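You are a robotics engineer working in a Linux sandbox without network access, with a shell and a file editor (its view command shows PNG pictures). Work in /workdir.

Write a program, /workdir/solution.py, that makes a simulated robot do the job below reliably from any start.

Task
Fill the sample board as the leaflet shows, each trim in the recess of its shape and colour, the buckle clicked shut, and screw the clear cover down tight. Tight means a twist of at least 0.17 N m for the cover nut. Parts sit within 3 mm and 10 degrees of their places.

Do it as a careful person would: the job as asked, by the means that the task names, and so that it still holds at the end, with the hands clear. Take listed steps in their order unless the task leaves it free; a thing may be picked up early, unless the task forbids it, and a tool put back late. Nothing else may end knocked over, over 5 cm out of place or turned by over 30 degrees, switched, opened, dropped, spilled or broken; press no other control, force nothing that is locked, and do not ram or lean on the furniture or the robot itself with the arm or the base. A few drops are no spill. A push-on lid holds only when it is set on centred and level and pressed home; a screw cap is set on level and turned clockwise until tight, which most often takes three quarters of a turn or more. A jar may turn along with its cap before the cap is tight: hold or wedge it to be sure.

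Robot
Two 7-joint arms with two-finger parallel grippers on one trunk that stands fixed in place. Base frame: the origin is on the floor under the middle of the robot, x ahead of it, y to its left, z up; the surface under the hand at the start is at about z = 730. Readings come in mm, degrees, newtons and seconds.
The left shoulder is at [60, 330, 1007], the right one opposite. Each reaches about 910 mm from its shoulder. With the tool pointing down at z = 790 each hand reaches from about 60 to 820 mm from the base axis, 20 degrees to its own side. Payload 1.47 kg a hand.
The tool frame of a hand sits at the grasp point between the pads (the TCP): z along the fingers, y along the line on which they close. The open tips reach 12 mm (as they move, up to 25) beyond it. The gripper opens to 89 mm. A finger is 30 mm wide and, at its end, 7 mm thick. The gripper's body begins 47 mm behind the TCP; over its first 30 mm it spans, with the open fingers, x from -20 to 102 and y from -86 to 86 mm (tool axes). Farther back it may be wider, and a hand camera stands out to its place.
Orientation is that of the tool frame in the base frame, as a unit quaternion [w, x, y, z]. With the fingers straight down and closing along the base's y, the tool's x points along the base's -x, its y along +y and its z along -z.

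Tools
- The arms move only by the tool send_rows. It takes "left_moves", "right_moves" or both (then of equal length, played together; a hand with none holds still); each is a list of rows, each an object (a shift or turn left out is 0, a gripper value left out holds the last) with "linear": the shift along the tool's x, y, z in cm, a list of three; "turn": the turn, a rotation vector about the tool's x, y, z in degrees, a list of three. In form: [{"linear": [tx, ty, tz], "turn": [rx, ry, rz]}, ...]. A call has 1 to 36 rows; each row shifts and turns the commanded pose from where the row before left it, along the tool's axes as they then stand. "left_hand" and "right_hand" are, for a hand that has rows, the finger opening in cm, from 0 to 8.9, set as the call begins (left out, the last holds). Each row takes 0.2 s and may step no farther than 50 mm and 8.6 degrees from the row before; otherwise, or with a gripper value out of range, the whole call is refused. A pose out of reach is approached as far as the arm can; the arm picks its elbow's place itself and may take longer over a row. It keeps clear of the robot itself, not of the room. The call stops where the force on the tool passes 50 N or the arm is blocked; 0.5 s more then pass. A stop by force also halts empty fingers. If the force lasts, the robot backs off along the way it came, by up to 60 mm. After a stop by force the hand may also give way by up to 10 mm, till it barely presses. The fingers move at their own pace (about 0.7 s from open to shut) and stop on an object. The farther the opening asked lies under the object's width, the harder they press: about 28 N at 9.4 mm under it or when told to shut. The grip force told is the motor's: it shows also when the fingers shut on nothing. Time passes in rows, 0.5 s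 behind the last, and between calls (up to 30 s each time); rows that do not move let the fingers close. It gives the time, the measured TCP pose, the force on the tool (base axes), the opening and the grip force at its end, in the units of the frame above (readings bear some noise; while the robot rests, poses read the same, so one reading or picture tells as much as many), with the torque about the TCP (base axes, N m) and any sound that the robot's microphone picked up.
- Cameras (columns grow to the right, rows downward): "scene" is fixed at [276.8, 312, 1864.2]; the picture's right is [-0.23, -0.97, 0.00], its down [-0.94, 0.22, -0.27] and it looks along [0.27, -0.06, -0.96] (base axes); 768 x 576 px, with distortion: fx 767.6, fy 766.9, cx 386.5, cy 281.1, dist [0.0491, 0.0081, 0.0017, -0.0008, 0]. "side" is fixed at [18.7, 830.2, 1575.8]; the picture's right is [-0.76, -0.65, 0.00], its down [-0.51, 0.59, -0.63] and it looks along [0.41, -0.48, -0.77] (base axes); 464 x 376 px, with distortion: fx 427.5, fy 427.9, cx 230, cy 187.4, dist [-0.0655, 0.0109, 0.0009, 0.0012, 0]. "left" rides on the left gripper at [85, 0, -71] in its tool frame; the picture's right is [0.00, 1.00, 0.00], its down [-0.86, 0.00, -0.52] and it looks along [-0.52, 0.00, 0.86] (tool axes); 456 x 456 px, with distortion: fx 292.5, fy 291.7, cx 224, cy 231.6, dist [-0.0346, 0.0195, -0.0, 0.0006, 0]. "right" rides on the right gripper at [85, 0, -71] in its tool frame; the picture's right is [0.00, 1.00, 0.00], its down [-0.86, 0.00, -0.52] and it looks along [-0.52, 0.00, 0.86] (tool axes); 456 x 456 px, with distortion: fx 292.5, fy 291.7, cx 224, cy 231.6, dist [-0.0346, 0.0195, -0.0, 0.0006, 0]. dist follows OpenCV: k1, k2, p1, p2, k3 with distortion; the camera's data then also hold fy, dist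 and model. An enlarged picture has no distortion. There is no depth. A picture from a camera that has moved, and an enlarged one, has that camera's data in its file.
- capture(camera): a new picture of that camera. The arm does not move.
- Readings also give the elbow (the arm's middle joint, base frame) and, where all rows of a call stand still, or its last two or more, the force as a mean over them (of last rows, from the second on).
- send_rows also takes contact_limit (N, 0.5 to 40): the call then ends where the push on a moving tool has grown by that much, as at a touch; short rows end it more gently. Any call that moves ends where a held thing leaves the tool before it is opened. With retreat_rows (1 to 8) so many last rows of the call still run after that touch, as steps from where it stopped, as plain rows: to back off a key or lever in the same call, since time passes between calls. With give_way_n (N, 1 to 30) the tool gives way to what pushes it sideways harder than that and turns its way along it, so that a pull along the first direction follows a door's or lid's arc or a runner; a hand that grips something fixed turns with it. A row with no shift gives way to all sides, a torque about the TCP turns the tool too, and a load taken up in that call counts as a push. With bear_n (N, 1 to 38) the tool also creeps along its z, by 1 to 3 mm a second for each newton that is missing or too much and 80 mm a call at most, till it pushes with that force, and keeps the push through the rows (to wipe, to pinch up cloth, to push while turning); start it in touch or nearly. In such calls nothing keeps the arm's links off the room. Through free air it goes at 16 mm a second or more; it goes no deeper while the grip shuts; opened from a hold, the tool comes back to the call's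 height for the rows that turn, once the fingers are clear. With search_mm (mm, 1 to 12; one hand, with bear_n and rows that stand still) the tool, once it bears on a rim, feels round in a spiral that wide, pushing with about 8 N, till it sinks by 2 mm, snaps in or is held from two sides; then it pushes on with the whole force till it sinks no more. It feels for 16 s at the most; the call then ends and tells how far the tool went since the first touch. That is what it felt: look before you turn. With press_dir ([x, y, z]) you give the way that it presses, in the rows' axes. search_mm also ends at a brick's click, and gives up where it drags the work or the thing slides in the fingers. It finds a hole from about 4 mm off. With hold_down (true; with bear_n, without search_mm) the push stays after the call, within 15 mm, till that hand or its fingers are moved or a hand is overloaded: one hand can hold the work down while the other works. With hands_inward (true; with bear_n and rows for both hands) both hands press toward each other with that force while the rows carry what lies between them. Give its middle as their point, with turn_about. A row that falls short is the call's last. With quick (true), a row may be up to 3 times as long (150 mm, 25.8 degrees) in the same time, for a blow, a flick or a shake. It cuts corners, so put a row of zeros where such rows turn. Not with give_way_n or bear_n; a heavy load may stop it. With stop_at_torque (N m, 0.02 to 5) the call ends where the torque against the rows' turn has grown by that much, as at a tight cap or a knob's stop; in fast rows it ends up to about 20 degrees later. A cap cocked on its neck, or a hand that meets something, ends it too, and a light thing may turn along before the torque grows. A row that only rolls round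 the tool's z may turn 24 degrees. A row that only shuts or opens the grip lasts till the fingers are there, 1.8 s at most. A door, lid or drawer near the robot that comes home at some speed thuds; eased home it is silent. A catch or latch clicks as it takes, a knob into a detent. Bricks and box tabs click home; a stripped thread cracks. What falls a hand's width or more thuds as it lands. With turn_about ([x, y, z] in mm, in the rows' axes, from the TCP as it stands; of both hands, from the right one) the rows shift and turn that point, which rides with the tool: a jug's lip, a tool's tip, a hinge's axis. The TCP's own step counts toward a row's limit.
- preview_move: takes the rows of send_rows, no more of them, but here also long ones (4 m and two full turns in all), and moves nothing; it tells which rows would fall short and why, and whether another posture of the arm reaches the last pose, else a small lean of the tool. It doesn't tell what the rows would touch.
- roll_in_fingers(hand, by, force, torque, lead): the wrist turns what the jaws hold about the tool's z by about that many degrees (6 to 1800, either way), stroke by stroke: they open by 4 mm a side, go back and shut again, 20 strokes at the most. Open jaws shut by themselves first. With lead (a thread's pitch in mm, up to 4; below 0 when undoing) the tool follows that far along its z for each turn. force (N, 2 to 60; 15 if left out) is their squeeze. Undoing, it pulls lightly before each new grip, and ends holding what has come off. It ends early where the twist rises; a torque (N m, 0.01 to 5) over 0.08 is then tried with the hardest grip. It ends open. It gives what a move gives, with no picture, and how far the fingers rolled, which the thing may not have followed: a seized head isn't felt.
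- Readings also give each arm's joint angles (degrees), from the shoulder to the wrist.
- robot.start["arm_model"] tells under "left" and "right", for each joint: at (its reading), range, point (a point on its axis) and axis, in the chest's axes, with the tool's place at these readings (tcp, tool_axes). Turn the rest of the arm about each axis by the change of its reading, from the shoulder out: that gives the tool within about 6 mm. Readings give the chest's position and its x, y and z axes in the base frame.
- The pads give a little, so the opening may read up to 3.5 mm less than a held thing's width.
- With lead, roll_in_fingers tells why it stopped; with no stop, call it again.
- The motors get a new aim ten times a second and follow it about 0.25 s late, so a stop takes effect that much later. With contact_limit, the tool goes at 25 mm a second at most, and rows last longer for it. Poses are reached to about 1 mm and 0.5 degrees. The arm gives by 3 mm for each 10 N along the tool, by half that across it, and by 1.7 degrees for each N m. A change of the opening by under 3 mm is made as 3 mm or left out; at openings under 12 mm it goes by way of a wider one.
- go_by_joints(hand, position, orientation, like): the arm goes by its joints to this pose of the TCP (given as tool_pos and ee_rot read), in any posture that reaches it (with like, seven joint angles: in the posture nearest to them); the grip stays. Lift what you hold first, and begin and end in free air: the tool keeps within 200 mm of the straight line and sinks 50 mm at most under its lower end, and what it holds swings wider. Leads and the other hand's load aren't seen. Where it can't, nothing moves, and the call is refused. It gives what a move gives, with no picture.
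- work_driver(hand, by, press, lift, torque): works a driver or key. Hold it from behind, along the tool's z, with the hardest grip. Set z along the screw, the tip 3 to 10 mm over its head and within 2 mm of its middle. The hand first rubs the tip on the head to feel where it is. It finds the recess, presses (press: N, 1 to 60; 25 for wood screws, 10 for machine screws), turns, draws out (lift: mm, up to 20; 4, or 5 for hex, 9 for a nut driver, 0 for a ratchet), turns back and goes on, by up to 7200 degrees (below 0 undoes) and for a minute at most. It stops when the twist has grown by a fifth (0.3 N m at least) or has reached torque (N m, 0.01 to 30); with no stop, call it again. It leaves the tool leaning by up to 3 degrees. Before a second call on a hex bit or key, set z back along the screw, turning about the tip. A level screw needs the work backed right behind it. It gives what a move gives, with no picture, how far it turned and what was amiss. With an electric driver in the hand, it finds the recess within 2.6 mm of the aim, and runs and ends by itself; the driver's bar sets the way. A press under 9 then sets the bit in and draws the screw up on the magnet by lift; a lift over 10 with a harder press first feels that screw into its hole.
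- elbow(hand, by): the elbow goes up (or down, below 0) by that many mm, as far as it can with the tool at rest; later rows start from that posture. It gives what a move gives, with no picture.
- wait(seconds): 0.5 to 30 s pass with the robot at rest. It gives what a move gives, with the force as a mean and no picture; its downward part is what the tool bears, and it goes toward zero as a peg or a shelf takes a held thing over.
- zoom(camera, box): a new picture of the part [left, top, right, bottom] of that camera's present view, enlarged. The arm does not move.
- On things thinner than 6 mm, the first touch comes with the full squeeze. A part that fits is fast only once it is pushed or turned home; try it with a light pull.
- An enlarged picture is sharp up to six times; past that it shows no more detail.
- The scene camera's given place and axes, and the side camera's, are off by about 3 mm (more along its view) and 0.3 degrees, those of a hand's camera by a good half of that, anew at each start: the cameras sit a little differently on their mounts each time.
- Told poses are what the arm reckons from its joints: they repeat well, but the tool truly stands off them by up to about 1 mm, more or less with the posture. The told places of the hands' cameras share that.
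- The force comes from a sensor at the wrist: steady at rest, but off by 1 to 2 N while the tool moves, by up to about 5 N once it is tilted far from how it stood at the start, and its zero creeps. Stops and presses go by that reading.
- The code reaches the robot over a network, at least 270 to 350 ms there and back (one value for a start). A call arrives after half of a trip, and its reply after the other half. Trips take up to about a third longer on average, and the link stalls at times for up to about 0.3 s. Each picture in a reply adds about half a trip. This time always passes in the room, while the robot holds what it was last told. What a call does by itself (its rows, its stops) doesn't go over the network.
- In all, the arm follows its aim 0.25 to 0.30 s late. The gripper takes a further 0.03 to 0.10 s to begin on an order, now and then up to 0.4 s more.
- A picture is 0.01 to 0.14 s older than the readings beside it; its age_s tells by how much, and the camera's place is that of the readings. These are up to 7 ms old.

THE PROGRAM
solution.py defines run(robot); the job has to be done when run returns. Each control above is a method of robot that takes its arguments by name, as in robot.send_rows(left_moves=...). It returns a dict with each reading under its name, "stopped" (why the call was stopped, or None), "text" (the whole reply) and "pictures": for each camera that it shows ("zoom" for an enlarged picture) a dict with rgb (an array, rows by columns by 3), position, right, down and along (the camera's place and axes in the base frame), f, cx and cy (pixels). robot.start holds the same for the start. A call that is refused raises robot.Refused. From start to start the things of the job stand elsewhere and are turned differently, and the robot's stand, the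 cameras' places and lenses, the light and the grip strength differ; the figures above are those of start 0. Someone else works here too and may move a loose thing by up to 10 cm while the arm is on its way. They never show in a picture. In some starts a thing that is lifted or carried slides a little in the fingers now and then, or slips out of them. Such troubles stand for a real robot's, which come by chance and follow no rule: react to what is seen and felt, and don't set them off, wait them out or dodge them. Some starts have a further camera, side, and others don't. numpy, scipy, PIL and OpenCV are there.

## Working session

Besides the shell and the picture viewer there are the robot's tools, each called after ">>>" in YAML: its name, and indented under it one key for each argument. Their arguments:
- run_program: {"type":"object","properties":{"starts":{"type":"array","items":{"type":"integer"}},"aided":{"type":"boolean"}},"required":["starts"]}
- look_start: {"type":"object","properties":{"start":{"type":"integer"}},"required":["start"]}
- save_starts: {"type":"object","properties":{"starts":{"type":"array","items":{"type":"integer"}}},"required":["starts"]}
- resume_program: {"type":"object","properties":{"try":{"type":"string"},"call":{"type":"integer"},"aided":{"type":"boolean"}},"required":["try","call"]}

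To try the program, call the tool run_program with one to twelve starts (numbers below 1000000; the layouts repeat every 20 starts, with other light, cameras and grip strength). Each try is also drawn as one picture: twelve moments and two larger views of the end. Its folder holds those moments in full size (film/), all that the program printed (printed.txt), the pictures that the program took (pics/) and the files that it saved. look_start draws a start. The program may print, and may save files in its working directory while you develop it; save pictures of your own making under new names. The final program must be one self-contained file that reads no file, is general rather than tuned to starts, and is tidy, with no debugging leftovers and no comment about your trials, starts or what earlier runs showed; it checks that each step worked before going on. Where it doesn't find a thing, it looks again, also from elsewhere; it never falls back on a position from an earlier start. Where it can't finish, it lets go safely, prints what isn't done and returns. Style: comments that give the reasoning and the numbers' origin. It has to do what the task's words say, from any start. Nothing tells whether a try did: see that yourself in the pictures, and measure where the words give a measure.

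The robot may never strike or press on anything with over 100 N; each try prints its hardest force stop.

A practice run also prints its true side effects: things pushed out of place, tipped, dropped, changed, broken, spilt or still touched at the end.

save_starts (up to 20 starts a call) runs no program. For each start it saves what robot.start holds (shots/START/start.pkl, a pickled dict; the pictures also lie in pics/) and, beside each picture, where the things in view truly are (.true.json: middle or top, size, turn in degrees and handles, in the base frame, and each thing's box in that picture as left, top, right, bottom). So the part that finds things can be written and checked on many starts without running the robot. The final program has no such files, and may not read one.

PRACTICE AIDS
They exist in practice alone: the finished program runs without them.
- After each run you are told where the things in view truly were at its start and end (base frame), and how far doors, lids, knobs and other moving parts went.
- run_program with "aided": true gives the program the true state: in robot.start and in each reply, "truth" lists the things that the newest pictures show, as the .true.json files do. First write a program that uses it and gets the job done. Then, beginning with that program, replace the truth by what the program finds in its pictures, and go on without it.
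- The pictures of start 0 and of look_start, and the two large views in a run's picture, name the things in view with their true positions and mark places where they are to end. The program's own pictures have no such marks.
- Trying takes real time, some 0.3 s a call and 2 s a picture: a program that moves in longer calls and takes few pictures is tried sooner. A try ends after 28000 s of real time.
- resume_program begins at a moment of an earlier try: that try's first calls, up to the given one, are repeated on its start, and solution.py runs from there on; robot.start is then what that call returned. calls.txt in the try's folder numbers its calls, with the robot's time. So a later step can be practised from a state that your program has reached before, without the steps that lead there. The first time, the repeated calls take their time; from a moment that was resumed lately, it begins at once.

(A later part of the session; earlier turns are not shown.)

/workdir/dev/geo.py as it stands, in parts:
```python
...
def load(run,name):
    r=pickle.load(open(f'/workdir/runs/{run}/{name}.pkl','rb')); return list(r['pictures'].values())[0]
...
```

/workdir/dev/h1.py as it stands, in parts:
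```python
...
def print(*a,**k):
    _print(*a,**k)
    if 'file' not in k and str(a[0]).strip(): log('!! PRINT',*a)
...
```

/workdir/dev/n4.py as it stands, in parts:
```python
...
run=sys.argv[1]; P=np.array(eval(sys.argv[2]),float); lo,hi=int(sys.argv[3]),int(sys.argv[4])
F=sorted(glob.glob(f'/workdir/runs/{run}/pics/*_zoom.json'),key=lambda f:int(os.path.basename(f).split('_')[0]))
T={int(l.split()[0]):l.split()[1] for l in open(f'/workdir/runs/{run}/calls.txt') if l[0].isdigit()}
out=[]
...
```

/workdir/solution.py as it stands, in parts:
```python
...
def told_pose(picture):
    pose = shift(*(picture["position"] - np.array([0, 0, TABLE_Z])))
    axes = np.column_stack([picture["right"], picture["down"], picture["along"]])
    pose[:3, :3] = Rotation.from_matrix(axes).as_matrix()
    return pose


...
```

View /workdir/dev/v.png

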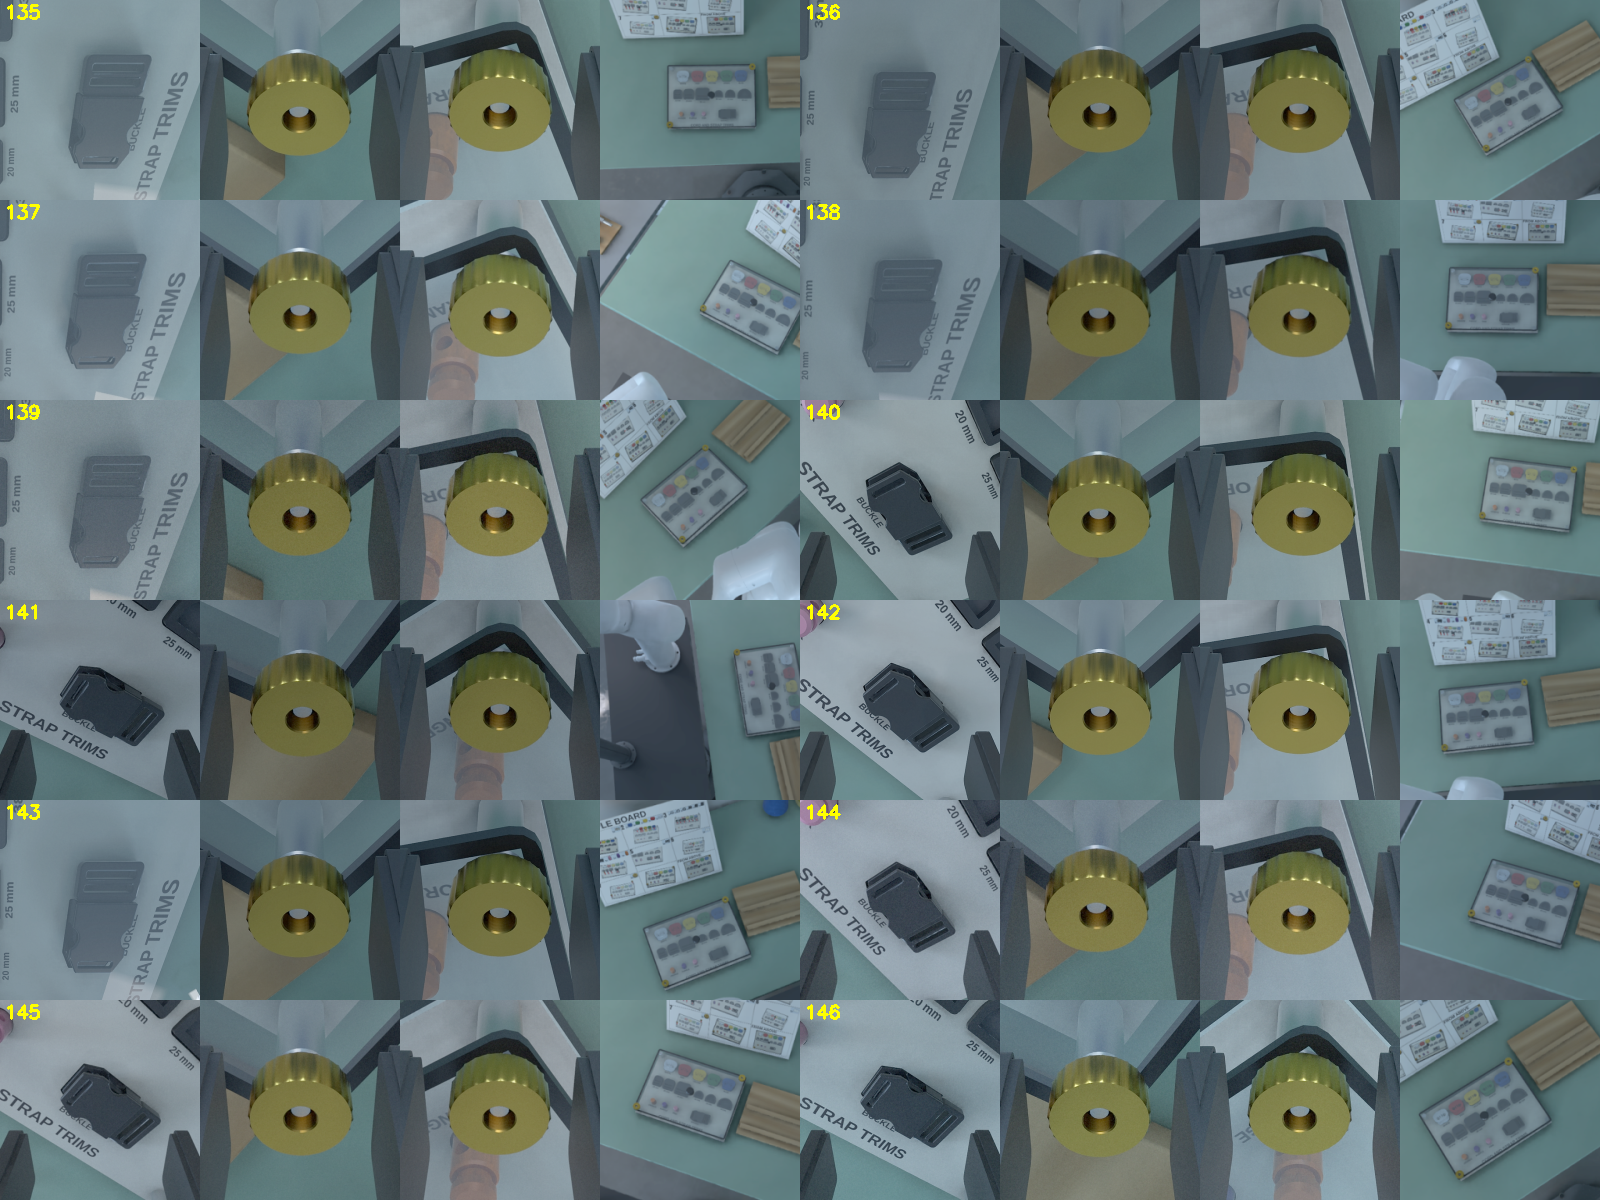

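>>> run_program:
  starts: [147,148,149,150,151,152,153,154,155,156,157,158]

```text
start 147: the program ran to its end; ended at 1818 s after 901 calls; force stops 0; side effects: none; picture: runs/050_start147/film.png
truly, at the start (base frame, mm): sample rope lock middle [396.0, -33.0, 736.0], turned 30.0 degrees; sample rope lock middle [389.0, -217.0, 736.0], turned -79.0 degrees; sample rope lock middle [623.0, -250.0, 736.0], turned 176.0 degrees; sample rope lock middle [759.0, -58.0, 736.0], turned -76.0 degrees; sample rope lock middle [466.0, -126.0, 736.0], turned -34.0 degrees; narrow ladder buckle middle [545.0, -50.0, 753.0], turned -90.0 degrees; medium ladder buckle middle [545.0, -110.0, 753.0], turned -90.0 degrees; wide ladder buckle middle [545.0, 25.0, 753.0], turned -90.0 degrees; narrow strap ring middle [610.0, 35.0, 752.0], turned -90.0 degrees; medium strap ring middle [610.0, -110.0, 752.0], turned -90.0 degrees; wide strap ring middle [610.0, -35.0, 752.0], turned -90.0 degrees; barrel toggle middle [722.0, -14.0, 738.0], turned 111.0 degrees; barrel toggle middle [392.0, 153.0, 743.0], turned 178.0 degrees; barrel toggle middle [717.0, 279.0, 743.0], turned 10.0 degrees; buckle socket middle [384.0, -132.0, 737.0], turned -7.0 degrees; board cover middle [528.0, 563.0, 743.0], turned -4.0 degrees
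truly, at the end (base frame, mm): sample rope lock middle [640.0, 368.0, 748.0], turned -90.0 degrees; sample rope lock middle [639.0, 318.0, 748.0], turned -91.0 degrees; sample rope lock middle [638.0, 268.0, 748.0], turned -91.0 degrees; sample rope lock middle [637.0, 218.0, 748.0], turned -92.0 degrees; sample rope lock middle [636.0, 168.0, 748.0], turned -92.0 degrees; narrow ladder buckle middle [578.0, 388.0, 746.0], turned -91.0 degrees; medium ladder buckle middle [579.0, 350.0, 746.0], turned -91.0 degrees; wide ladder buckle middle [577.0, 303.0, 746.0], turned -91.0 degrees; narrow strap ring middle [576.0, 247.0, 745.0], turned -91.0 degrees; medium strap ring middle [576.0, 207.0, 745.0], turned -91.0 degrees; wide strap ring middle [574.0, 159.0, 745.0], turned -92.0 degrees; barrel toggle middle [508.0, 375.0, 755.0], turned 88.0 degrees; barrel toggle middle [508.0, 337.0, 755.0], turned -92.0 degrees; barrel toggle middle [507.0, 300.0, 755.0], turned 88.0 degrees; buckle socket middle [506.0, 230.0, 749.0], turned -1.0 degrees; board cover middle [565.0, 271.0, 783.0], turned -91.0 degrees
Setback with the white rope lock: the white rope lock has slipped.
Setback with the 38 mm strap ring: the 38 mm strap ring has slipped.
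Setback with the purple toggle: the purple toggle has slipped.
Setback with the near cover nut: the near cover nut is not where it was.
The board is filled and its cover is tight.

start 148: the program ran to its end; ended at 1374 s after 707 calls; force stops 0; side effects: none; picture: runs/050_start148/film.png
truly, at the start (base frame, mm): sample rope lock middle [415.0, -304.0, 736.0], turned 98.0 degrees; sample rope lock middle [237.0, -113.0, 736.0], turned -59.0 degrees; sample rope lock middle [314.0, -108.0, 736.0], turned 80.0 degrees; sample rope lock middle [594.0, -241.0, 736.0], turned -166.0 degrees; sample rope lock middle [318.0, -318.0, 736.0], turned -100.0 degrees; narrow ladder buckle middle [395.0, -150.0, 753.0], turned -90.0 degrees; medium ladder buckle middle [395.0, -210.0, 753.0], turned -90.0 degrees; wide ladder buckle middle [395.0, -75.0, 753.0], turned -90.0 degrees; narrow strap ring middle [460.0, -65.0, 752.0], turned -90.0 degrees; medium strap ring middle [460.0, -210.0, 752.0], turned -90.0 degrees; wide strap ring middle [460.0, -135.0, 752.0], turned -90.0 degrees; barrel toggle middle [604.0, -137.0, 743.0], turned -115.0 degrees; barrel toggle middle [569.0, -23.0, 743.0], turned 74.0 degrees; barrel toggle middle [283.0, -218.0, 743.0], turned 95.0 degrees; buckle socket middle [236.0, -203.0, 737.0], turned 1.0 degrees; board cover middle [391.0, 513.0, 743.0], turned -34.0 degrees
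truly, at the end (base frame, mm): sample rope lock middle [488.0, 252.0, 748.0], turned -90.0 degrees; sample rope lock middle [488.0, 201.0, 748.0], turned -90.0 degrees; sample rope lock middle [489.0, 151.0, 748.0], turned -90.0 degrees; sample rope lock middle [489.0, 102.0, 748.0], turned -90.0 degrees; sample rope lock middle [488.0, 52.0, 748.0], turned -90.0 degrees; narrow ladder buckle middle [427.0, 271.0, 746.0], turned -90.0 degrees; medium ladder buckle middle [426.0, 233.0, 746.0], turned -90.0 degrees; wide ladder buckle middle [427.0, 186.0, 746.0], turned -90.0 degrees; narrow strap ring middle [426.0, 130.0, 745.0], turned -90.0 degrees; medium strap ring middle [426.0, 90.0, 745.0], turned -91.0 degrees; wide strap ring middle [427.0, 41.0, 745.0], turned -90.0 degrees; barrel toggle middle [357.0, 256.0, 755.0], turned 90.0 degrees; barrel toggle middle [357.0, 218.0, 755.0], turned -87.0 degrees; barrel toggle middle [357.0, 180.0, 755.0], turned 91.0 degrees; buckle socket middle [357.0, 111.0, 749.0], turned 1.0 degrees; board cover middle [415.0, 153.0, 783.0], turned -90.0 degrees
Setback with the far cover nut: the far cover nut is not where it was.
The board is filled and its cover is tight.

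start 149: the program ran to its end; ended at 1690 s after 909 calls; force stops 0; side effects: none; picture: runs/050_start149/film.png
truly, at the start (base frame, mm): sample rope lock middle [238.0, 138.0, 736.0], turned -117.0 degrees; sample rope lock middle [325.0, 40.0, 736.0], turned 23.0 degrees; sample rope lock middle [228.0, 33.0, 736.0], turned -139.0 degrees; sample rope lock middle [238.0, -171.0, 736.0], turned -9.0 degrees; sample rope lock middle [418.0, -244.0, 736.0], turned -71.0 degrees; narrow ladder buckle middle [397.0, -44.0, 753.0], turned -91.0 degrees; medium ladder buckle middle [397.0, -104.0, 753.0], turned -91.0 degrees; wide ladder buckle middle [398.0, 31.0, 753.0], turned -91.0 degrees; narrow strap ring middle [463.0, 40.0, 752.0], turned -91.0 degrees; medium strap ring middle [462.0, -105.0, 752.0], turned -91.0 degrees; wide strap ring middle [463.0, -30.0, 752.0], turned -91.0 degrees; barrel toggle middle [296.0, -177.0, 743.0], turned -114.0 degrees; barrel toggle middle [519.0, -197.0, 743.0], turned -3.0 degrees; barrel toggle middle [521.0, 62.0, 755.0], turned 161.0 degrees; buckle socket middle [230.0, -65.0, 737.0], turned -20.0 degrees; board cover middle [377.0, 620.0, 743.0], turned 61.0 degrees
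truly, at the end (base frame, mm): sample rope lock middle [488.0, 350.0, 748.0], turned -90.0 degrees; sample rope lock middle [488.0, 300.0, 748.0], turned -90.0 degrees; sample rope lock middle [487.0, 249.0, 748.0], turned -90.0 degrees; sample rope lock middle [487.0, 199.0, 748.0], turned -91.0 degrees; sample rope lock middle [487.0, 149.0, 748.0], turned -91.0 degrees; narrow ladder buckle middle [426.0, 369.0, 746.0], turned -90.0 degrees; medium ladder buckle middle [426.0, 330.0, 746.0], turned -90.0 degrees; wide ladder buckle middle [426.0, 284.0, 746.0], turned -90.0 degrees; narrow strap ring middle [425.0, 228.0, 745.0], turned -90.0 degrees; medium strap ring middle [425.0, 188.0, 745.0], turned -90.0 degrees; wide strap ring middle [425.0, 139.0, 745.0], turned -90.0 degrees; barrel toggle middle [357.0, 355.0, 755.0], turned 89.0 degrees; barrel toggle middle [356.0, 316.0, 755.0], turned -92.0 degrees; barrel toggle middle [356.0, 278.0, 755.0], turned 90.0 degrees; buckle socket middle [356.0, 208.0, 749.0], turned 0.0 degrees; board cover middle [413.0, 250.0, 783.0], turned 90.0 degrees
Setback with the blue rope lock: the blue rope lock has slipped.
Setback with the yellow rope lock: the yellow rope lock has slipped.
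Setback with the yellow rope lock: the yellow rope lock has slipped.
Setback with the yellow rope lock: the yellow rope lock has slipped.
Setback with the yellow rope lock: the yellow rope lock has slipped.
Setback with the 38 mm strap ring: the 38 mm strap ring has slipped.
Setback with the buckle socket: the fingers met something beside the buckle socket.
The board is filled and its cover is tight.

start 150: the program ran to its end; ended at 1661 s after 820 calls; force stops 0; side effects: none; picture: runs/050_start150/film.png
truly, at the start (base frame, mm): sample rope lock middle [298.0, 98.0, 736.0], turned -44.0 degrees; sample rope lock middle [331.0, -97.0, 736.0], turned -115.0 degrees; sample rope lock middle [358.0, -363.0, 736.0], turned -9.0 degrees; sample rope lock middle [448.0, -324.0, 736.0], turned 16.0 degrees; sample rope lock middle [665.0, -94.0, 736.0], turned -70.0 degrees; narrow ladder buckle middle [445.0, -150.0, 753.0], turned -90.0 degrees; medium ladder buckle middle [445.0, -210.0, 753.0], turned -90.0 degrees; wide ladder buckle middle [445.0, -75.0, 753.0], turned -90.0 degrees; narrow strap ring middle [510.0, -65.0, 752.0], turned -90.0 degrees; medium strap ring middle [510.0, -210.0, 752.0], turned -90.0 degrees; wide strap ring middle [510.0, -135.0, 752.0], turned -90.0 degrees; barrel toggle middle [666.0, -185.0, 743.0], turned 121.0 degrees; barrel toggle middle [652.0, -250.0, 743.0], turned -88.0 degrees; barrel toggle middle [308.0, 45.0, 743.0], turned 113.0 degrees; buckle socket middle [264.0, -200.0, 737.0], turned -3.0 degrees; board cover middle [436.0, 491.0, 742.0], turned -23.0 degrees
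truly, at the end (base frame, mm): sample rope lock middle [540.0, 251.0, 748.0], turned -90.0 degrees; sample rope lock middle [540.0, 201.0, 748.0], turned -90.0 degrees; sample rope lock middle [539.0, 151.0, 748.0], turned -90.0 degrees; sample rope lock middle [540.0, 102.0, 748.0], turned -90.0 degrees; sample rope lock middle [540.0, 52.0, 748.0], turned -91.0 degrees; narrow ladder buckle middle [478.0, 269.0, 746.0], turned -90.0 degrees; medium ladder buckle middle [478.0, 232.0, 746.0], turned -90.0 degrees; wide ladder buckle middle [479.0, 185.0, 746.0], turned -90.0 degrees; narrow strap ring middle [478.0, 130.0, 745.0], turned -90.0 degrees; medium strap ring middle [479.0, 89.0, 745.0], turned -90.0 degrees; wide strap ring middle [479.0, 40.0, 745.0], turned -90.0 degrees; barrel toggle middle [408.0, 255.0, 755.0], turned -84.0 degrees; barrel toggle middle [408.0, 217.0, 755.0], turned 91.0 degrees; barrel toggle middle [408.0, 179.0, 755.0], turned 92.0 degrees; buckle socket middle [408.0, 109.0, 749.0], turned 0.0 degrees; board cover middle [466.0, 152.0, 783.0], turned -90.0 degrees
The board is filled and its cover is tight.

start 151: the program ran to its end; ended at 1291 s after 671 calls; force stops 0; side effects: none; picture: runs/050_start151/film.png
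truly, at the start (base frame, mm): sample rope lock middle [228.0, -37.0, 736.0], turned -157.0 degrees; sample rope lock middle [334.0, -82.0, 736.0], turned 1.0 degrees; sample rope lock middle [268.0, 48.0, 736.0], turned 90.0 degrees; sample rope lock middle [313.0, -336.0, 736.0], turned -160.0 degrees; sample rope lock middle [329.0, -149.0, 736.0], turned 121.0 degrees; narrow ladder buckle middle [402.0, -150.0, 753.0], turned -91.0 degrees; medium ladder buckle middle [401.0, -210.0, 753.0], turned -91.0 degrees; wide ladder buckle middle [403.0, -75.0, 753.0], turned -91.0 degrees; narrow strap ring middle [468.0, -66.0, 752.0], turned -91.0 degrees; medium strap ring middle [466.0, -211.0, 752.0], turned -91.0 degrees; wide strap ring middle [467.0, -136.0, 752.0], turned -91.0 degrees; barrel toggle middle [613.0, -213.0, 743.0], turned 149.0 degrees; barrel toggle middle [286.0, -269.0, 743.0], turned -70.0 degrees; barrel toggle middle [590.0, -131.0, 743.0], turned 107.0 degrees; buckle socket middle [215.0, -113.0, 737.0], turned -2.0 degrees; board cover middle [453.0, 517.0, 743.0], turned 164.0 degrees
truly, at the end (base frame, mm): sample rope lock middle [488.0, 250.0, 748.0], turned -90.0 degrees; sample rope lock middle [487.0, 200.0, 748.0], turned -91.0 degrees; sample rope lock middle [487.0, 150.0, 748.0], turned -90.0 degrees; sample rope lock middle [486.0, 100.0, 748.0], turned -91.0 degrees; sample rope lock middle [487.0, 50.0, 748.0], turned -90.0 degrees; narrow ladder buckle middle [426.0, 269.0, 746.0], turned -90.0 degrees; medium ladder buckle middle [426.0, 231.0, 746.0], turned -90.0 degrees; wide ladder buckle middle [426.0, 183.0, 746.0], turned -91.0 degrees; narrow strap ring middle [425.0, 128.0, 745.0], turned -90.0 degrees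; medium strap ring middle [425.0, 87.0, 745.0], turned -90.0 degrees; wide strap ring middle [425.0, 40.0, 745.0], turned -90.0 degrees; barrel toggle middle [356.0, 254.0, 755.0], turned 90.0 degrees; barrel toggle middle [356.0, 216.0, 755.0], turned -88.0 degrees; barrel toggle middle [355.0, 178.0, 755.0], turned 94.0 degrees; buckle socket middle [355.0, 108.0, 749.0], turned 0.0 degrees; board cover middle [414.0, 151.0, 783.0], turned 90.0 degrees
The board is filled and its cover is tight.

start 152: the program ran to its end; ended at 1444 s after 723 calls; force stops 0; side effects: none; picture: runs/050_start152/film.png
truly, at the start (base frame, mm): sample rope lock middle [409.0, -145.0, 736.0], turned -170.0 degrees; sample rope lock middle [367.0, -294.0, 736.0], turned 115.0 degrees; sample rope lock middle [350.0, -81.0, 736.0], turned -81.0 degrees; sample rope lock middle [408.0, -83.0, 736.0], turned 91.0 degrees; sample rope lock middle [512.0, -283.0, 736.0], turned 47.0 degrees; narrow ladder buckle middle [485.0, -91.0, 753.0], turned -94.0 degrees; medium ladder buckle middle [480.0, -151.0, 753.0], turned -94.0 degrees; wide ladder buckle middle [491.0, -16.0, 753.0], turned -94.0 degrees; narrow strap ring middle [556.0, -11.0, 752.0], turned -94.0 degrees; medium strap ring middle [545.0, -156.0, 752.0], turned -94.0 degrees; wide strap ring middle [551.0, -81.0, 752.0], turned -94.0 degrees; barrel toggle middle [718.0, -35.0, 743.0], turned 77.0 degrees; barrel toggle middle [700.0, -164.0, 743.0], turned 94.0 degrees; barrel toggle middle [344.0, -245.0, 743.0], turned -32.0 degrees; buckle socket middle [330.0, -180.0, 737.0], turned -14.0 degrees; board cover middle [485.0, 497.0, 743.0], turned 6.0 degrees
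truly, at the end (base frame, mm): sample rope lock middle [588.0, 301.0, 748.0], turned -90.0 degrees; sample rope lock middle [587.0, 251.0, 748.0], turned -90.0 degrees; sample rope lock middle [588.0, 201.0, 748.0], turned -89.0 degrees; sample rope lock middle [588.0, 152.0, 748.0], turned -90.0 degrees; sample rope lock middle [587.0, 101.0, 748.0], turned -90.0 degrees; narrow ladder buckle middle [526.0, 319.0, 746.0], turned -90.0 degrees; medium ladder buckle middle [526.0, 281.0, 746.0], turned -90.0 degrees; wide ladder buckle middle [526.0, 234.0, 746.0], turned -90.0 degrees; narrow strap ring middle [526.0, 178.0, 745.0], turned -90.0 degrees; medium strap ring middle [526.0, 139.0, 745.0], turned -91.0 degrees; wide strap ring middle [527.0, 90.0, 745.0], turned -87.0 degrees; barrel toggle middle [456.0, 305.0, 755.0], turned -91.0 degrees; barrel toggle middle [456.0, 266.0, 755.0], turned -87.0 degrees; barrel toggle middle [456.0, 228.0, 755.0], turned -87.0 degrees; buckle socket middle [456.0, 158.0, 749.0], turned 0.0 degrees; board cover middle [514.0, 201.0, 783.0], turned 90.0 degrees
The board is filled and its cover is tight.

start 153: the program ran to its end; ended at 1438 s after 701 calls; force stops 0; side effects: none; picture: runs/050_start153/film.png
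truly, at the start (base frame, mm): sample rope lock middle [326.0, -139.0, 736.0], turned -145.0 degrees; sample rope lock middle [257.0, 43.0, 736.0], turned -75.0 degrees; sample rope lock middle [387.0, 105.0, 736.0], turned -100.0 degrees; sample rope lock middle [362.0, -63.0, 736.0], turned 44.0 degrees; sample rope lock middle [673.0, -75.0, 736.0], turned 6.0 degrees; narrow ladder buckle middle [463.0, -7.0, 753.0], turned -85.0 degrees; medium ladder buckle middle [467.0, -66.0, 753.0], turned -85.0 degrees; wide ladder buckle middle [457.0, 68.0, 753.0], turned -85.0 degrees; narrow strap ring middle [520.0, 83.0, 752.0], turned -85.0 degrees; medium strap ring middle [532.0, -61.0, 752.0], turned -85.0 degrees; wide strap ring middle [526.0, 14.0, 752.0], turned -85.0 degrees; barrel toggle middle [351.0, -61.0, 754.0], turned -57.0 degrees; barrel toggle middle [356.0, 51.0, 743.0], turned -172.0 degrees; barrel toggle middle [713.0, -77.0, 743.0], turned -63.0 degrees; buckle socket middle [365.0, 19.0, 737.0], turned -11.0 degrees; board cover middle [406.0, 594.0, 743.0], turned 6.0 degrees
truly, at the end (base frame, mm): sample rope lock middle [538.0, 400.0, 748.0], turned -90.0 degrees; sample rope lock middle [537.0, 351.0, 748.0], turned -90.0 degrees; sample rope lock middle [537.0, 301.0, 748.0], turned -89.0 degrees; sample rope lock middle [538.0, 251.0, 748.0], turned -90.0 degrees; sample rope lock middle [538.0, 200.0, 748.0], turned -90.0 degrees; narrow ladder buckle middle [476.0, 418.0, 746.0], turned -89.0 degrees; medium ladder buckle middle [476.0, 380.0, 746.0], turned -89.0 degrees; wide ladder buckle middle [477.0, 332.0, 746.0], turned -90.0 degrees; narrow strap ring middle [476.0, 278.0, 745.0], turned -90.0 degrees; medium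 strap ring middle [476.0, 238.0, 745.0], turned -89.0 degrees; wide strap ring middle [477.0, 189.0, 745.0], turned -90.0 degrees; barrel toggle middle [405.0, 403.0, 755.0], turned -90.0 degrees; barrel toggle middle [406.0, 366.0, 755.0], turned 90.0 degrees; barrel toggle middle [406.0, 328.0, 755.0], turned 90.0 degrees; buckle socket middle [406.0, 258.0, 749.0], turned 0.0 degrees; board cover middle [464.0, 300.0, 783.0], turned 90.0 degrees
The board is filled and its cover is tight.

start 154: the program ran to its end; ended at 1556 s after 793 calls; force stops 0; side effects: none; picture: runs/050_start154/film.png
truly, at the start (base frame, mm): sample rope lock middle [312.0, -343.0, 736.0], turned 113.0 degrees; sample rope lock middle [262.0, 50.0, 736.0], turned 153.0 degrees; sample rope lock middle [378.0, -57.0, 736.0], turned -42.0 degrees; sample rope lock middle [284.0, -136.0, 736.0], turned -24.0 degrees; sample rope lock middle [472.0, -311.0, 736.0], turned -36.0 degrees; narrow ladder buckle middle [457.0, -147.0, 753.0], turned -92.0 degrees; medium ladder buckle middle [455.0, -207.0, 753.0], turned -92.0 degrees; wide ladder buckle middle [460.0, -72.0, 753.0], turned -92.0 degrees; narrow strap ring middle [525.0, -64.0, 752.0], turned -92.0 degrees; medium strap ring middle [520.0, -209.0, 752.0], turned -92.0 degrees; wide strap ring middle [523.0, -134.0, 752.0], turned -92.0 degrees; barrel toggle middle [647.0, -233.0, 743.0], turned 105.0 degrees; barrel toggle middle [316.0, 126.0, 743.0], turned -24.0 degrees; barrel toggle middle [400.0, -269.0, 737.0], turned 115.0 degrees; buckle socket middle [311.0, -201.0, 737.0], turned 2.0 degrees; board cover middle [459.0, 458.0, 743.0], turned -14.0 degrees
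truly, at the end (base frame, mm): sample rope lock middle [539.0, 251.0, 748.0], turned -90.0 degrees; sample rope lock middle [539.0, 201.0, 748.0], turned -91.0 degrees; sample rope lock middle [539.0, 150.0, 748.0], turned -90.0 degrees; sample rope lock middle [539.0, 101.0, 748.0], turned -90.0 degrees; sample rope lock middle [539.0, 51.0, 748.0], turned -90.0 degrees; narrow ladder buckle middle [478.0, 270.0, 746.0], turned -90.0 degrees; medium ladder buckle middle [477.0, 231.0, 746.0], turned -90.0 degrees; wide ladder buckle middle [478.0, 184.0, 746.0], turned -90.0 degrees; narrow strap ring middle [478.0, 129.0, 745.0], turned -91.0 degrees; medium strap ring middle [478.0, 89.0, 745.0], turned -91.0 degrees; wide strap ring middle [477.0, 40.0, 745.0], turned -90.0 degrees; barrel toggle middle [408.0, 255.0, 755.0], turned -90.0 degrees; barrel toggle middle [408.0, 217.0, 755.0], turned 90.0 degrees; barrel toggle middle [407.0, 180.0, 755.0], turned 90.0 degrees; buckle socket middle [408.0, 109.0, 749.0], turned 0.0 degrees; board cover middle [466.0, 151.0, 783.0], turned -90.0 degrees
The board is filled and its cover is tight.

start 155: the program ran to its end; ended at 1492 s after 733 calls; force stops 0; side effects: none; picture: runs/050_start155/film.png
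truly, at the start (base frame, mm): sample rope lock middle [322.0, 101.0, 736.0], turned -75.0 degrees; sample rope lock middle [443.0, -285.0, 736.0], turned 173.0 degrees; sample rope lock middle [804.0, -116.0, 736.0], turned 84.0 degrees; sample rope lock middle [367.0, 207.0, 736.0], turned 65.0 degrees; sample rope lock middle [336.0, -69.0, 736.0], turned 164.0 degrees; narrow ladder buckle middle [495.0, -100.0, 753.0], turned -90.0 degrees; medium ladder buckle middle [495.0, -160.0, 753.0], turned -90.0 degrees; wide ladder buckle middle [495.0, -25.0, 753.0], turned -90.0 degrees; narrow strap ring middle [560.0, -15.0, 752.0], turned -90.0 degrees; medium strap ring middle [560.0, -160.0, 752.0], turned -90.0 degrees; wide strap ring middle [560.0, -85.0, 752.0], turned -90.0 degrees; barrel toggle middle [665.0, -41.0, 743.0], turned -117.0 degrees; barrel toggle middle [461.0, -290.0, 754.0], turned -78.0 degrees; barrel toggle middle [355.0, 103.0, 743.0], turned 153.0 degrees; buckle socket middle [379.0, -188.0, 737.0], turned 18.0 degrees; board cover middle [455.0, 555.0, 743.0], turned -110.0 degrees
truly, at the end (base frame, mm): sample rope lock middle [587.0, 300.0, 748.0], turned -90.0 degrees; sample rope lock middle [587.0, 249.0, 748.0], turned -90.0 degrees; sample rope lock middle [587.0, 200.0, 748.0], turned -90.0 degrees; sample rope lock middle [588.0, 150.0, 748.0], turned -90.0 degrees; sample rope lock middle [588.0, 100.0, 748.0], turned -90.0 degrees; narrow ladder buckle middle [526.0, 317.0, 746.0], turned -89.0 degrees; medium ladder buckle middle [526.0, 280.0, 746.0], turned -90.0 degrees; wide ladder buckle middle [526.0, 233.0, 746.0], turned -90.0 degrees; narrow strap ring middle [526.0, 177.0, 745.0], turned -90.0 degrees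; medium strap ring middle [527.0, 137.0, 745.0], turned -90.0 degrees; wide strap ring middle [527.0, 88.0, 745.0], turned -90.0 degrees; barrel toggle middle [456.0, 303.0, 755.0], turned -89.0 degrees; barrel toggle middle [455.0, 265.0, 755.0], turned -91.0 degrees; barrel toggle middle [456.0, 227.0, 755.0], turned 92.0 degrees; buckle socket middle [455.0, 157.0, 749.0], turned 0.0 degrees; board cover middle [514.0, 199.0, 783.0], turned -90.0 degrees
Setback with the green rope lock: the green rope lock has slipped.
The board is filled and its cover is tight.

start 156: the program ran to its end; ended at 1506 s after 730 calls; force stops 0; side effects: none; picture: runs/050_start156/film.png
truly, at the start (base frame, mm): sample rope lock middle [402.0, 90.0, 736.0], turned 130.0 degrees; sample rope lock middle [408.0, -206.0, 736.0], turned -21.0 degrees; sample rope lock middle [445.0, -18.0, 736.0], turned 3.0 degrees; sample rope lock middle [543.0, -243.0, 736.0], turned -114.0 degrees; sample rope lock middle [478.0, -133.0, 736.0], turned -78.0 degrees; narrow ladder buckle middle [545.0, -50.0, 753.0], turned -90.0 degrees; medium ladder buckle middle [545.0, -110.0, 753.0], turned -90.0 degrees; wide ladder buckle middle [545.0, 25.0, 753.0], turned -90.0 degrees; narrow strap ring middle [610.0, 35.0, 752.0], turned -90.0 degrees; medium strap ring middle [610.0, -110.0, 752.0], turned -90.0 degrees; wide strap ring middle [610.0, -35.0, 752.0], turned -90.0 degrees; barrel toggle middle [362.0, -57.0, 743.0], turned -168.0 degrees; barrel toggle middle [413.0, 22.0, 743.0], turned 122.0 degrees; barrel toggle middle [596.0, -170.0, 737.0], turned -170.0 degrees; buckle socket middle [375.0, -112.0, 737.0], turned -12.0 degrees; board cover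 middle [544.0, 570.0, 743.0], turned -6.0 degrees
truly, at the end (base frame, mm): sample rope lock middle [639.0, 352.0, 748.0], turned -89.0 degrees; sample rope lock middle [639.0, 303.0, 748.0], turned -90.0 degrees; sample rope lock middle [640.0, 252.0, 748.0], turned -90.0 degrees; sample rope lock middle [639.0, 201.0, 748.0], turned -90.0 degrees; sample rope lock middle [640.0, 152.0, 748.0], turned -91.0 degrees; narrow ladder buckle middle [577.0, 370.0, 746.0], turned -90.0 degrees; medium ladder buckle middle [577.0, 332.0, 746.0], turned -89.0 degrees; wide ladder buckle middle [578.0, 285.0, 746.0], turned -90.0 degrees; narrow strap ring middle [578.0, 230.0, 745.0], turned -90.0 degrees; medium strap ring middle [578.0, 189.0, 745.0], turned -90.0 degrees; wide strap ring middle [581.0, 141.0, 748.0], turned -83.0 degrees; barrel toggle middle [507.0, 356.0, 755.0], turned 89.0 degrees; barrel toggle middle [507.0, 318.0, 755.0], turned 90.0 degrees; barrel toggle middle [507.0, 279.0, 755.0], turned -84.0 degrees; buckle socket middle [507.0, 209.0, 749.0], turned 0.0 degrees; board cover middle [565.0, 252.0, 783.0], turned -90.0 degrees
The board is filled and its cover is tight.

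start 157: the program ran to its end; ended at 1444 s after 767 calls; force stops 0; side effects: none; picture: runs/050_start157/film.png
truly, at the start (base frame, mm): sample rope lock middle [401.0, 318.0, 736.0], turned -146.0 degrees; sample rope lock middle [550.0, -284.0, 736.0], turned -2.0 degrees; sample rope lock middle [405.0, -286.0, 736.0], turned -69.0 degrees; sample rope lock middle [469.0, -52.0, 736.0], turned -137.0 degrees; sample rope lock middle [381.0, -28.0, 736.0], turned 88.0 degrees; narrow ladder buckle middle [545.0, -100.0, 753.0], turned -90.0 degrees; medium ladder buckle middle [545.0, -160.0, 753.0], turned -90.0 degrees; wide ladder buckle middle [545.0, -25.0, 753.0], turned -90.0 degrees; narrow strap ring middle [610.0, -15.0, 752.0], turned -90.0 degrees; medium strap ring middle [610.0, -160.0, 752.0], turned -90.0 degrees; wide strap ring middle [610.0, -85.0, 752.0], turned -90.0 degrees; barrel toggle middle [715.0, 270.0, 756.0], turned -59.0 degrees; barrel toggle middle [441.0, -148.0, 743.0], turned 80.0 degrees; barrel toggle middle [711.0, 162.0, 743.0], turned 50.0 degrees; buckle socket middle [373.0, -189.0, 737.0], turned 21.0 degrees; board cover middle [526.0, 533.0, 742.0], turned -29.0 degrees
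truly, at the end (base frame, mm): sample rope lock middle [640.0, 320.0, 748.0], turned -91.0 degrees; sample rope lock middle [638.0, 270.0, 748.0], turned -91.0 degrees; sample rope lock middle [637.0, 220.0, 748.0], turned -91.0 degrees; sample rope lock middle [636.0, 171.0, 748.0], turned -91.0 degrees; sample rope lock middle [636.0, 120.0, 748.0], turned -91.0 degrees; narrow ladder buckle middle [578.0, 339.0, 746.0], turned -91.0 degrees; medium ladder buckle middle [577.0, 301.0, 746.0], turned -91.0 degrees; wide ladder buckle middle [577.0, 255.0, 746.0], turned -91.0 degrees; narrow strap ring middle [576.0, 199.0, 745.0], turned -91.0 degrees; medium strap ring middle [575.0, 160.0, 745.0], turned -91.0 degrees; wide strap ring middle [574.0, 110.0, 745.0], turned -91.0 degrees; barrel toggle middle [509.0, 327.0, 755.0], turned -90.0 degrees; barrel toggle middle [507.0, 288.0, 755.0], turned -92.0 degrees; barrel toggle middle [507.0, 251.0, 755.0], turned -91.0 degrees; buckle socket middle [505.0, 181.0, 749.0], turned -2.0 degrees; board cover middle [564.0, 223.0, 783.0], turned -91.0 degrees
Setback with the blue rope lock: the blue rope lock has slipped.
The board is filled and its cover is tight.

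start 158: the program ran to its end; ended at 1495 s after 781 calls; force stops 0; side effects: none; picture: runs/050_start158/film.png
truly, at the start (base frame, mm): sample rope lock middle [243.0, 197.0, 736.0], turned 7.0 degrees; sample rope lock middle [234.0, 72.0, 736.0], turned 140.0 degrees; sample rope lock middle [235.0, -236.0, 736.0], turned 50.0 degrees; sample rope lock middle [315.0, -78.0, 736.0], turned 63.0 degrees; sample rope lock middle [351.0, -255.0, 736.0], turned -29.0 degrees; narrow ladder buckle middle [395.0, -50.0, 753.0], turned -90.0 degrees; medium ladder buckle middle [395.0, -110.0, 753.0], turned -90.0 degrees; wide ladder buckle middle [395.0, 25.0, 753.0], turned -90.0 degrees; narrow strap ring middle [460.0, 35.0, 752.0], turned -90.0 degrees; medium strap ring middle [460.0, -110.0, 752.0], turned -90.0 degrees; wide strap ring middle [460.0, -35.0, 752.0], turned -90.0 degrees; barrel toggle middle [576.0, -86.0, 743.0], turned -140.0 degrees; barrel toggle middle [310.0, 64.0, 743.0], turned -145.0 degrees; barrel toggle middle [298.0, -110.0, 743.0], turned 76.0 degrees; buckle socket middle [239.0, -110.0, 737.0], turned 7.0 degrees; board cover middle [378.0, 565.0, 743.0], turned -2.0 degrees
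truly, at the end (base frame, mm): sample rope lock middle [488.0, 352.0, 748.0], turned -90.0 degrees; sample rope lock middle [488.0, 302.0, 748.0], turned -90.0 degrees; sample rope lock middle [488.0, 251.0, 748.0], turned -90.0 degrees; sample rope lock middle [489.0, 202.0, 748.0], turned -90.0 degrees; sample rope lock middle [489.0, 152.0, 748.0], turned -90.0 degrees; narrow ladder buckle middle [426.0, 370.0, 746.0], turned -89.0 degrees; medium ladder buckle middle [426.0, 332.0, 746.0], turned -90.0 degrees; wide ladder buckle middle [427.0, 284.0, 746.0], turned -90.0 degrees; narrow strap ring middle [427.0, 229.0, 745.0], turned -90.0 degrees; medium strap ring middle [427.0, 190.0, 745.0], turned -90.0 degrees; wide strap ring middle [427.0, 140.0, 745.0], turned -90.0 degrees; barrel toggle middle [357.0, 354.0, 755.0], turned 90.0 degrees; barrel toggle middle [356.0, 316.0, 755.0], turned 92.0 degrees; barrel toggle middle [357.0, 279.0, 755.0], turned -92.0 degrees; buckle socket middle [357.0, 209.0, 749.0], turned 0.0 degrees; board cover middle [415.0, 252.0, 783.0], turned -90.0 degrees
Setback with the near cover nut: the right hand did not get where it should.
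Setback with the near cover nut: it does not go over its stud.
The board is filled and its cover is tight.
```

```bash
cd /workdir && cp solution.py dev/solution_050.py && cat > dev/n5.py <<'E'
# crops round a point from every picture that shows it
import glob,json,os,sys,cv2
import numpy as np
run=sys.argv[1]; P=np.array(eval(sys.argv[2]),float); lo,hi=int(sys.argv[3]),int(sys.argv[4]); R=float(sys.argv[5]) if len(sys.argv)>5 else 35
F=sorted(glob.glob(f'/workdir/runs/{run}/pics/*_zoom.json'),key=lambda f:int(os.path.basename(f).split('_')[0]))
Z=[l.split() for l in open(f'/workdir/runs/{run}/calls.txt') if l.split()[-1]=='zoom']
ims=[]
for f,z in zip(F,Z):
    n=int(os.path.basename(f).split('_')[0]); d=json.load(open(f))
    if not lo<=int(z[0])<=hi: continue
    q=P-d['position']; zz=q@d['along']; u=d['cx']+d['f']*(q@d['right'])/zz; v=d['cy']+d['f']*(q@d['down'])/zz
    im=cv2.imread(f[:-4]+'png'); h,w=im.shape[:2]
    if zz>0 and 0<u<w and 0<v<h:
        r=int(R*d['f']/zz); c=cv2.getRectSubPix(im,(2*r,2*r),(u,v)); c=cv2.resize((255*(c/255.)**.6).astype(np.uint8),(260,260),interpolation=cv2.INTER_CUBIC)
        cv2.putText(c,f'call {z[0]} pic {n}',(4,16),0,.55,(0,255,255),2); ims.append(c)
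print(len(ims))
ims=ims[-24:]
while len(ims)%6: ims.append(ims[0]*0)
cv2.imwrite('/workdir/dev/v.png',np.vstack([np.hstack(ims[i:i+6]) for i in range(0,len(ims),6)]))
E
python3 dev/n5.py 050_start156 "(578,140,748)" 150 800
```

```text
16
```

View /workdir/dev/v.png

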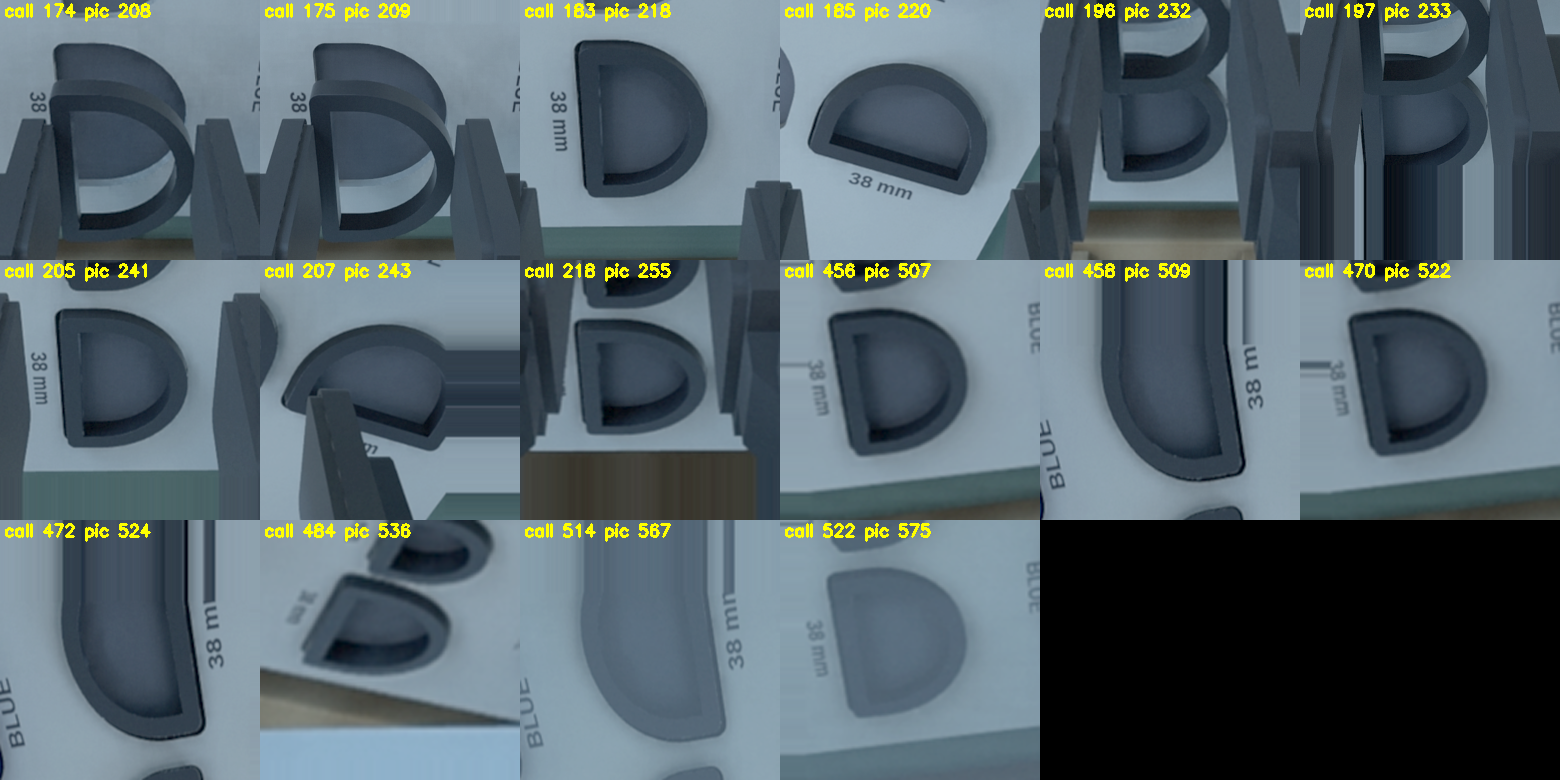

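```bash
cd /workdir && python3 - <<'E'
L=[l.split() for l in open('runs/050_start156/calls.txt') if l[0].isdigit()]
prev=0
for l in L:
    if 522<int(l[0]): print(l[0],l[3][0],round(float(l[1])-prev,1),end='|')
    prev=float(l[1])
E
cat > dev/probe.py <<'E'
def run(robot):
    print([l for l in robot.start['text'].splitlines() if l.startswith(('left_tool','left_wrist','left_mom','left_finger','heard','stopped'))])
E
cp dev/probe.py solution.py
```

```text
(no output)
```

>>> resume_program:
  try: "050_start156"
  call: 608

```text
start 156: the program ran to its end; ended at 1274 s after 0 calls; force stops 0; side effects: sb nut1 is still touched; picture: runs/051_start156/film.png
truly, at the start (base frame, mm): sample rope lock middle [402.0, 90.0, 736.0], turned 130.0 degrees; sample rope lock middle [408.0, -206.0, 736.0], turned -21.0 degrees; sample rope lock middle [445.0, -18.0, 736.0], turned 3.0 degrees; sample rope lock middle [543.0, -243.0, 736.0], turned -114.0 degrees; sample rope lock middle [478.0, -133.0, 736.0], turned -78.0 degrees; narrow ladder buckle middle [545.0, -50.0, 753.0], turned -90.0 degrees; medium ladder buckle middle [545.0, -110.0, 753.0], turned -90.0 degrees; wide ladder buckle middle [545.0, 25.0, 753.0], turned -90.0 degrees; narrow strap ring middle [610.0, 35.0, 752.0], turned -90.0 degrees; medium strap ring middle [610.0, -110.0, 752.0], turned -90.0 degrees; wide strap ring middle [610.0, -35.0, 752.0], turned -90.0 degrees; barrel toggle middle [362.0, -57.0, 743.0], turned -168.0 degrees; barrel toggle middle [413.0, 22.0, 743.0], turned 122.0 degrees; barrel toggle middle [596.0, -170.0, 737.0], turned -170.0 degrees; buckle socket middle [375.0, -112.0, 737.0], turned -12.0 degrees; board cover middle [544.0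, 570.0, 743.0], turned -6.0 degrees
truly, at the end (base frame, mm): sample rope lock middle [639.0, 352.0, 748.0], turned -89.0 degrees; sample rope lock middle [639.0, 302.0, 748.0], turned -90.0 degrees; sample rope lock middle [640.0, 252.0, 748.0], turned -90.0 degrees; sample rope lock middle [640.0, 201.0, 748.0], turned -89.0 degrees; sample rope lock middle [640.0, 151.0, 748.0], turned -90.0 degrees; narrow ladder buckle middle [577.0, 370.0, 746.0], turned -89.0 degrees; medium ladder buckle middle [577.0, 332.0, 746.0], turned -89.0 degrees; wide ladder buckle middle [578.0, 284.0, 746.0], turned -90.0 degrees; narrow strap ring middle [578.0, 229.0, 745.0], turned -90.0 degrees; medium strap ring middle [578.0, 188.0, 745.0], turned -90.0 degrees; wide strap ring middle [579.0, 140.0, 745.0], turned -90.0 degrees; barrel toggle middle [507.0, 355.0, 755.0], turned 89.0 degrees; barrel toggle middle [507.0, 317.0, 755.0], turned 90.0 degrees; barrel toggle middle [507.0, 278.0, 755.0], turned -83.0 degrees; buckle socket middle [508.0, 208.0, 749.0], turned 1.0 degrees; board cover middle [565.0, 251.0, 783.0], turned -89.0 degrees
['left_tool_pos: [662.2, 115.0, 805.8]', 'left_wrist_force: [-1.1, -0.5, 0.2]', 'left_moment: [-0.01, -0.1, -0.03]', 'left_finger_gap: 21.2']
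```

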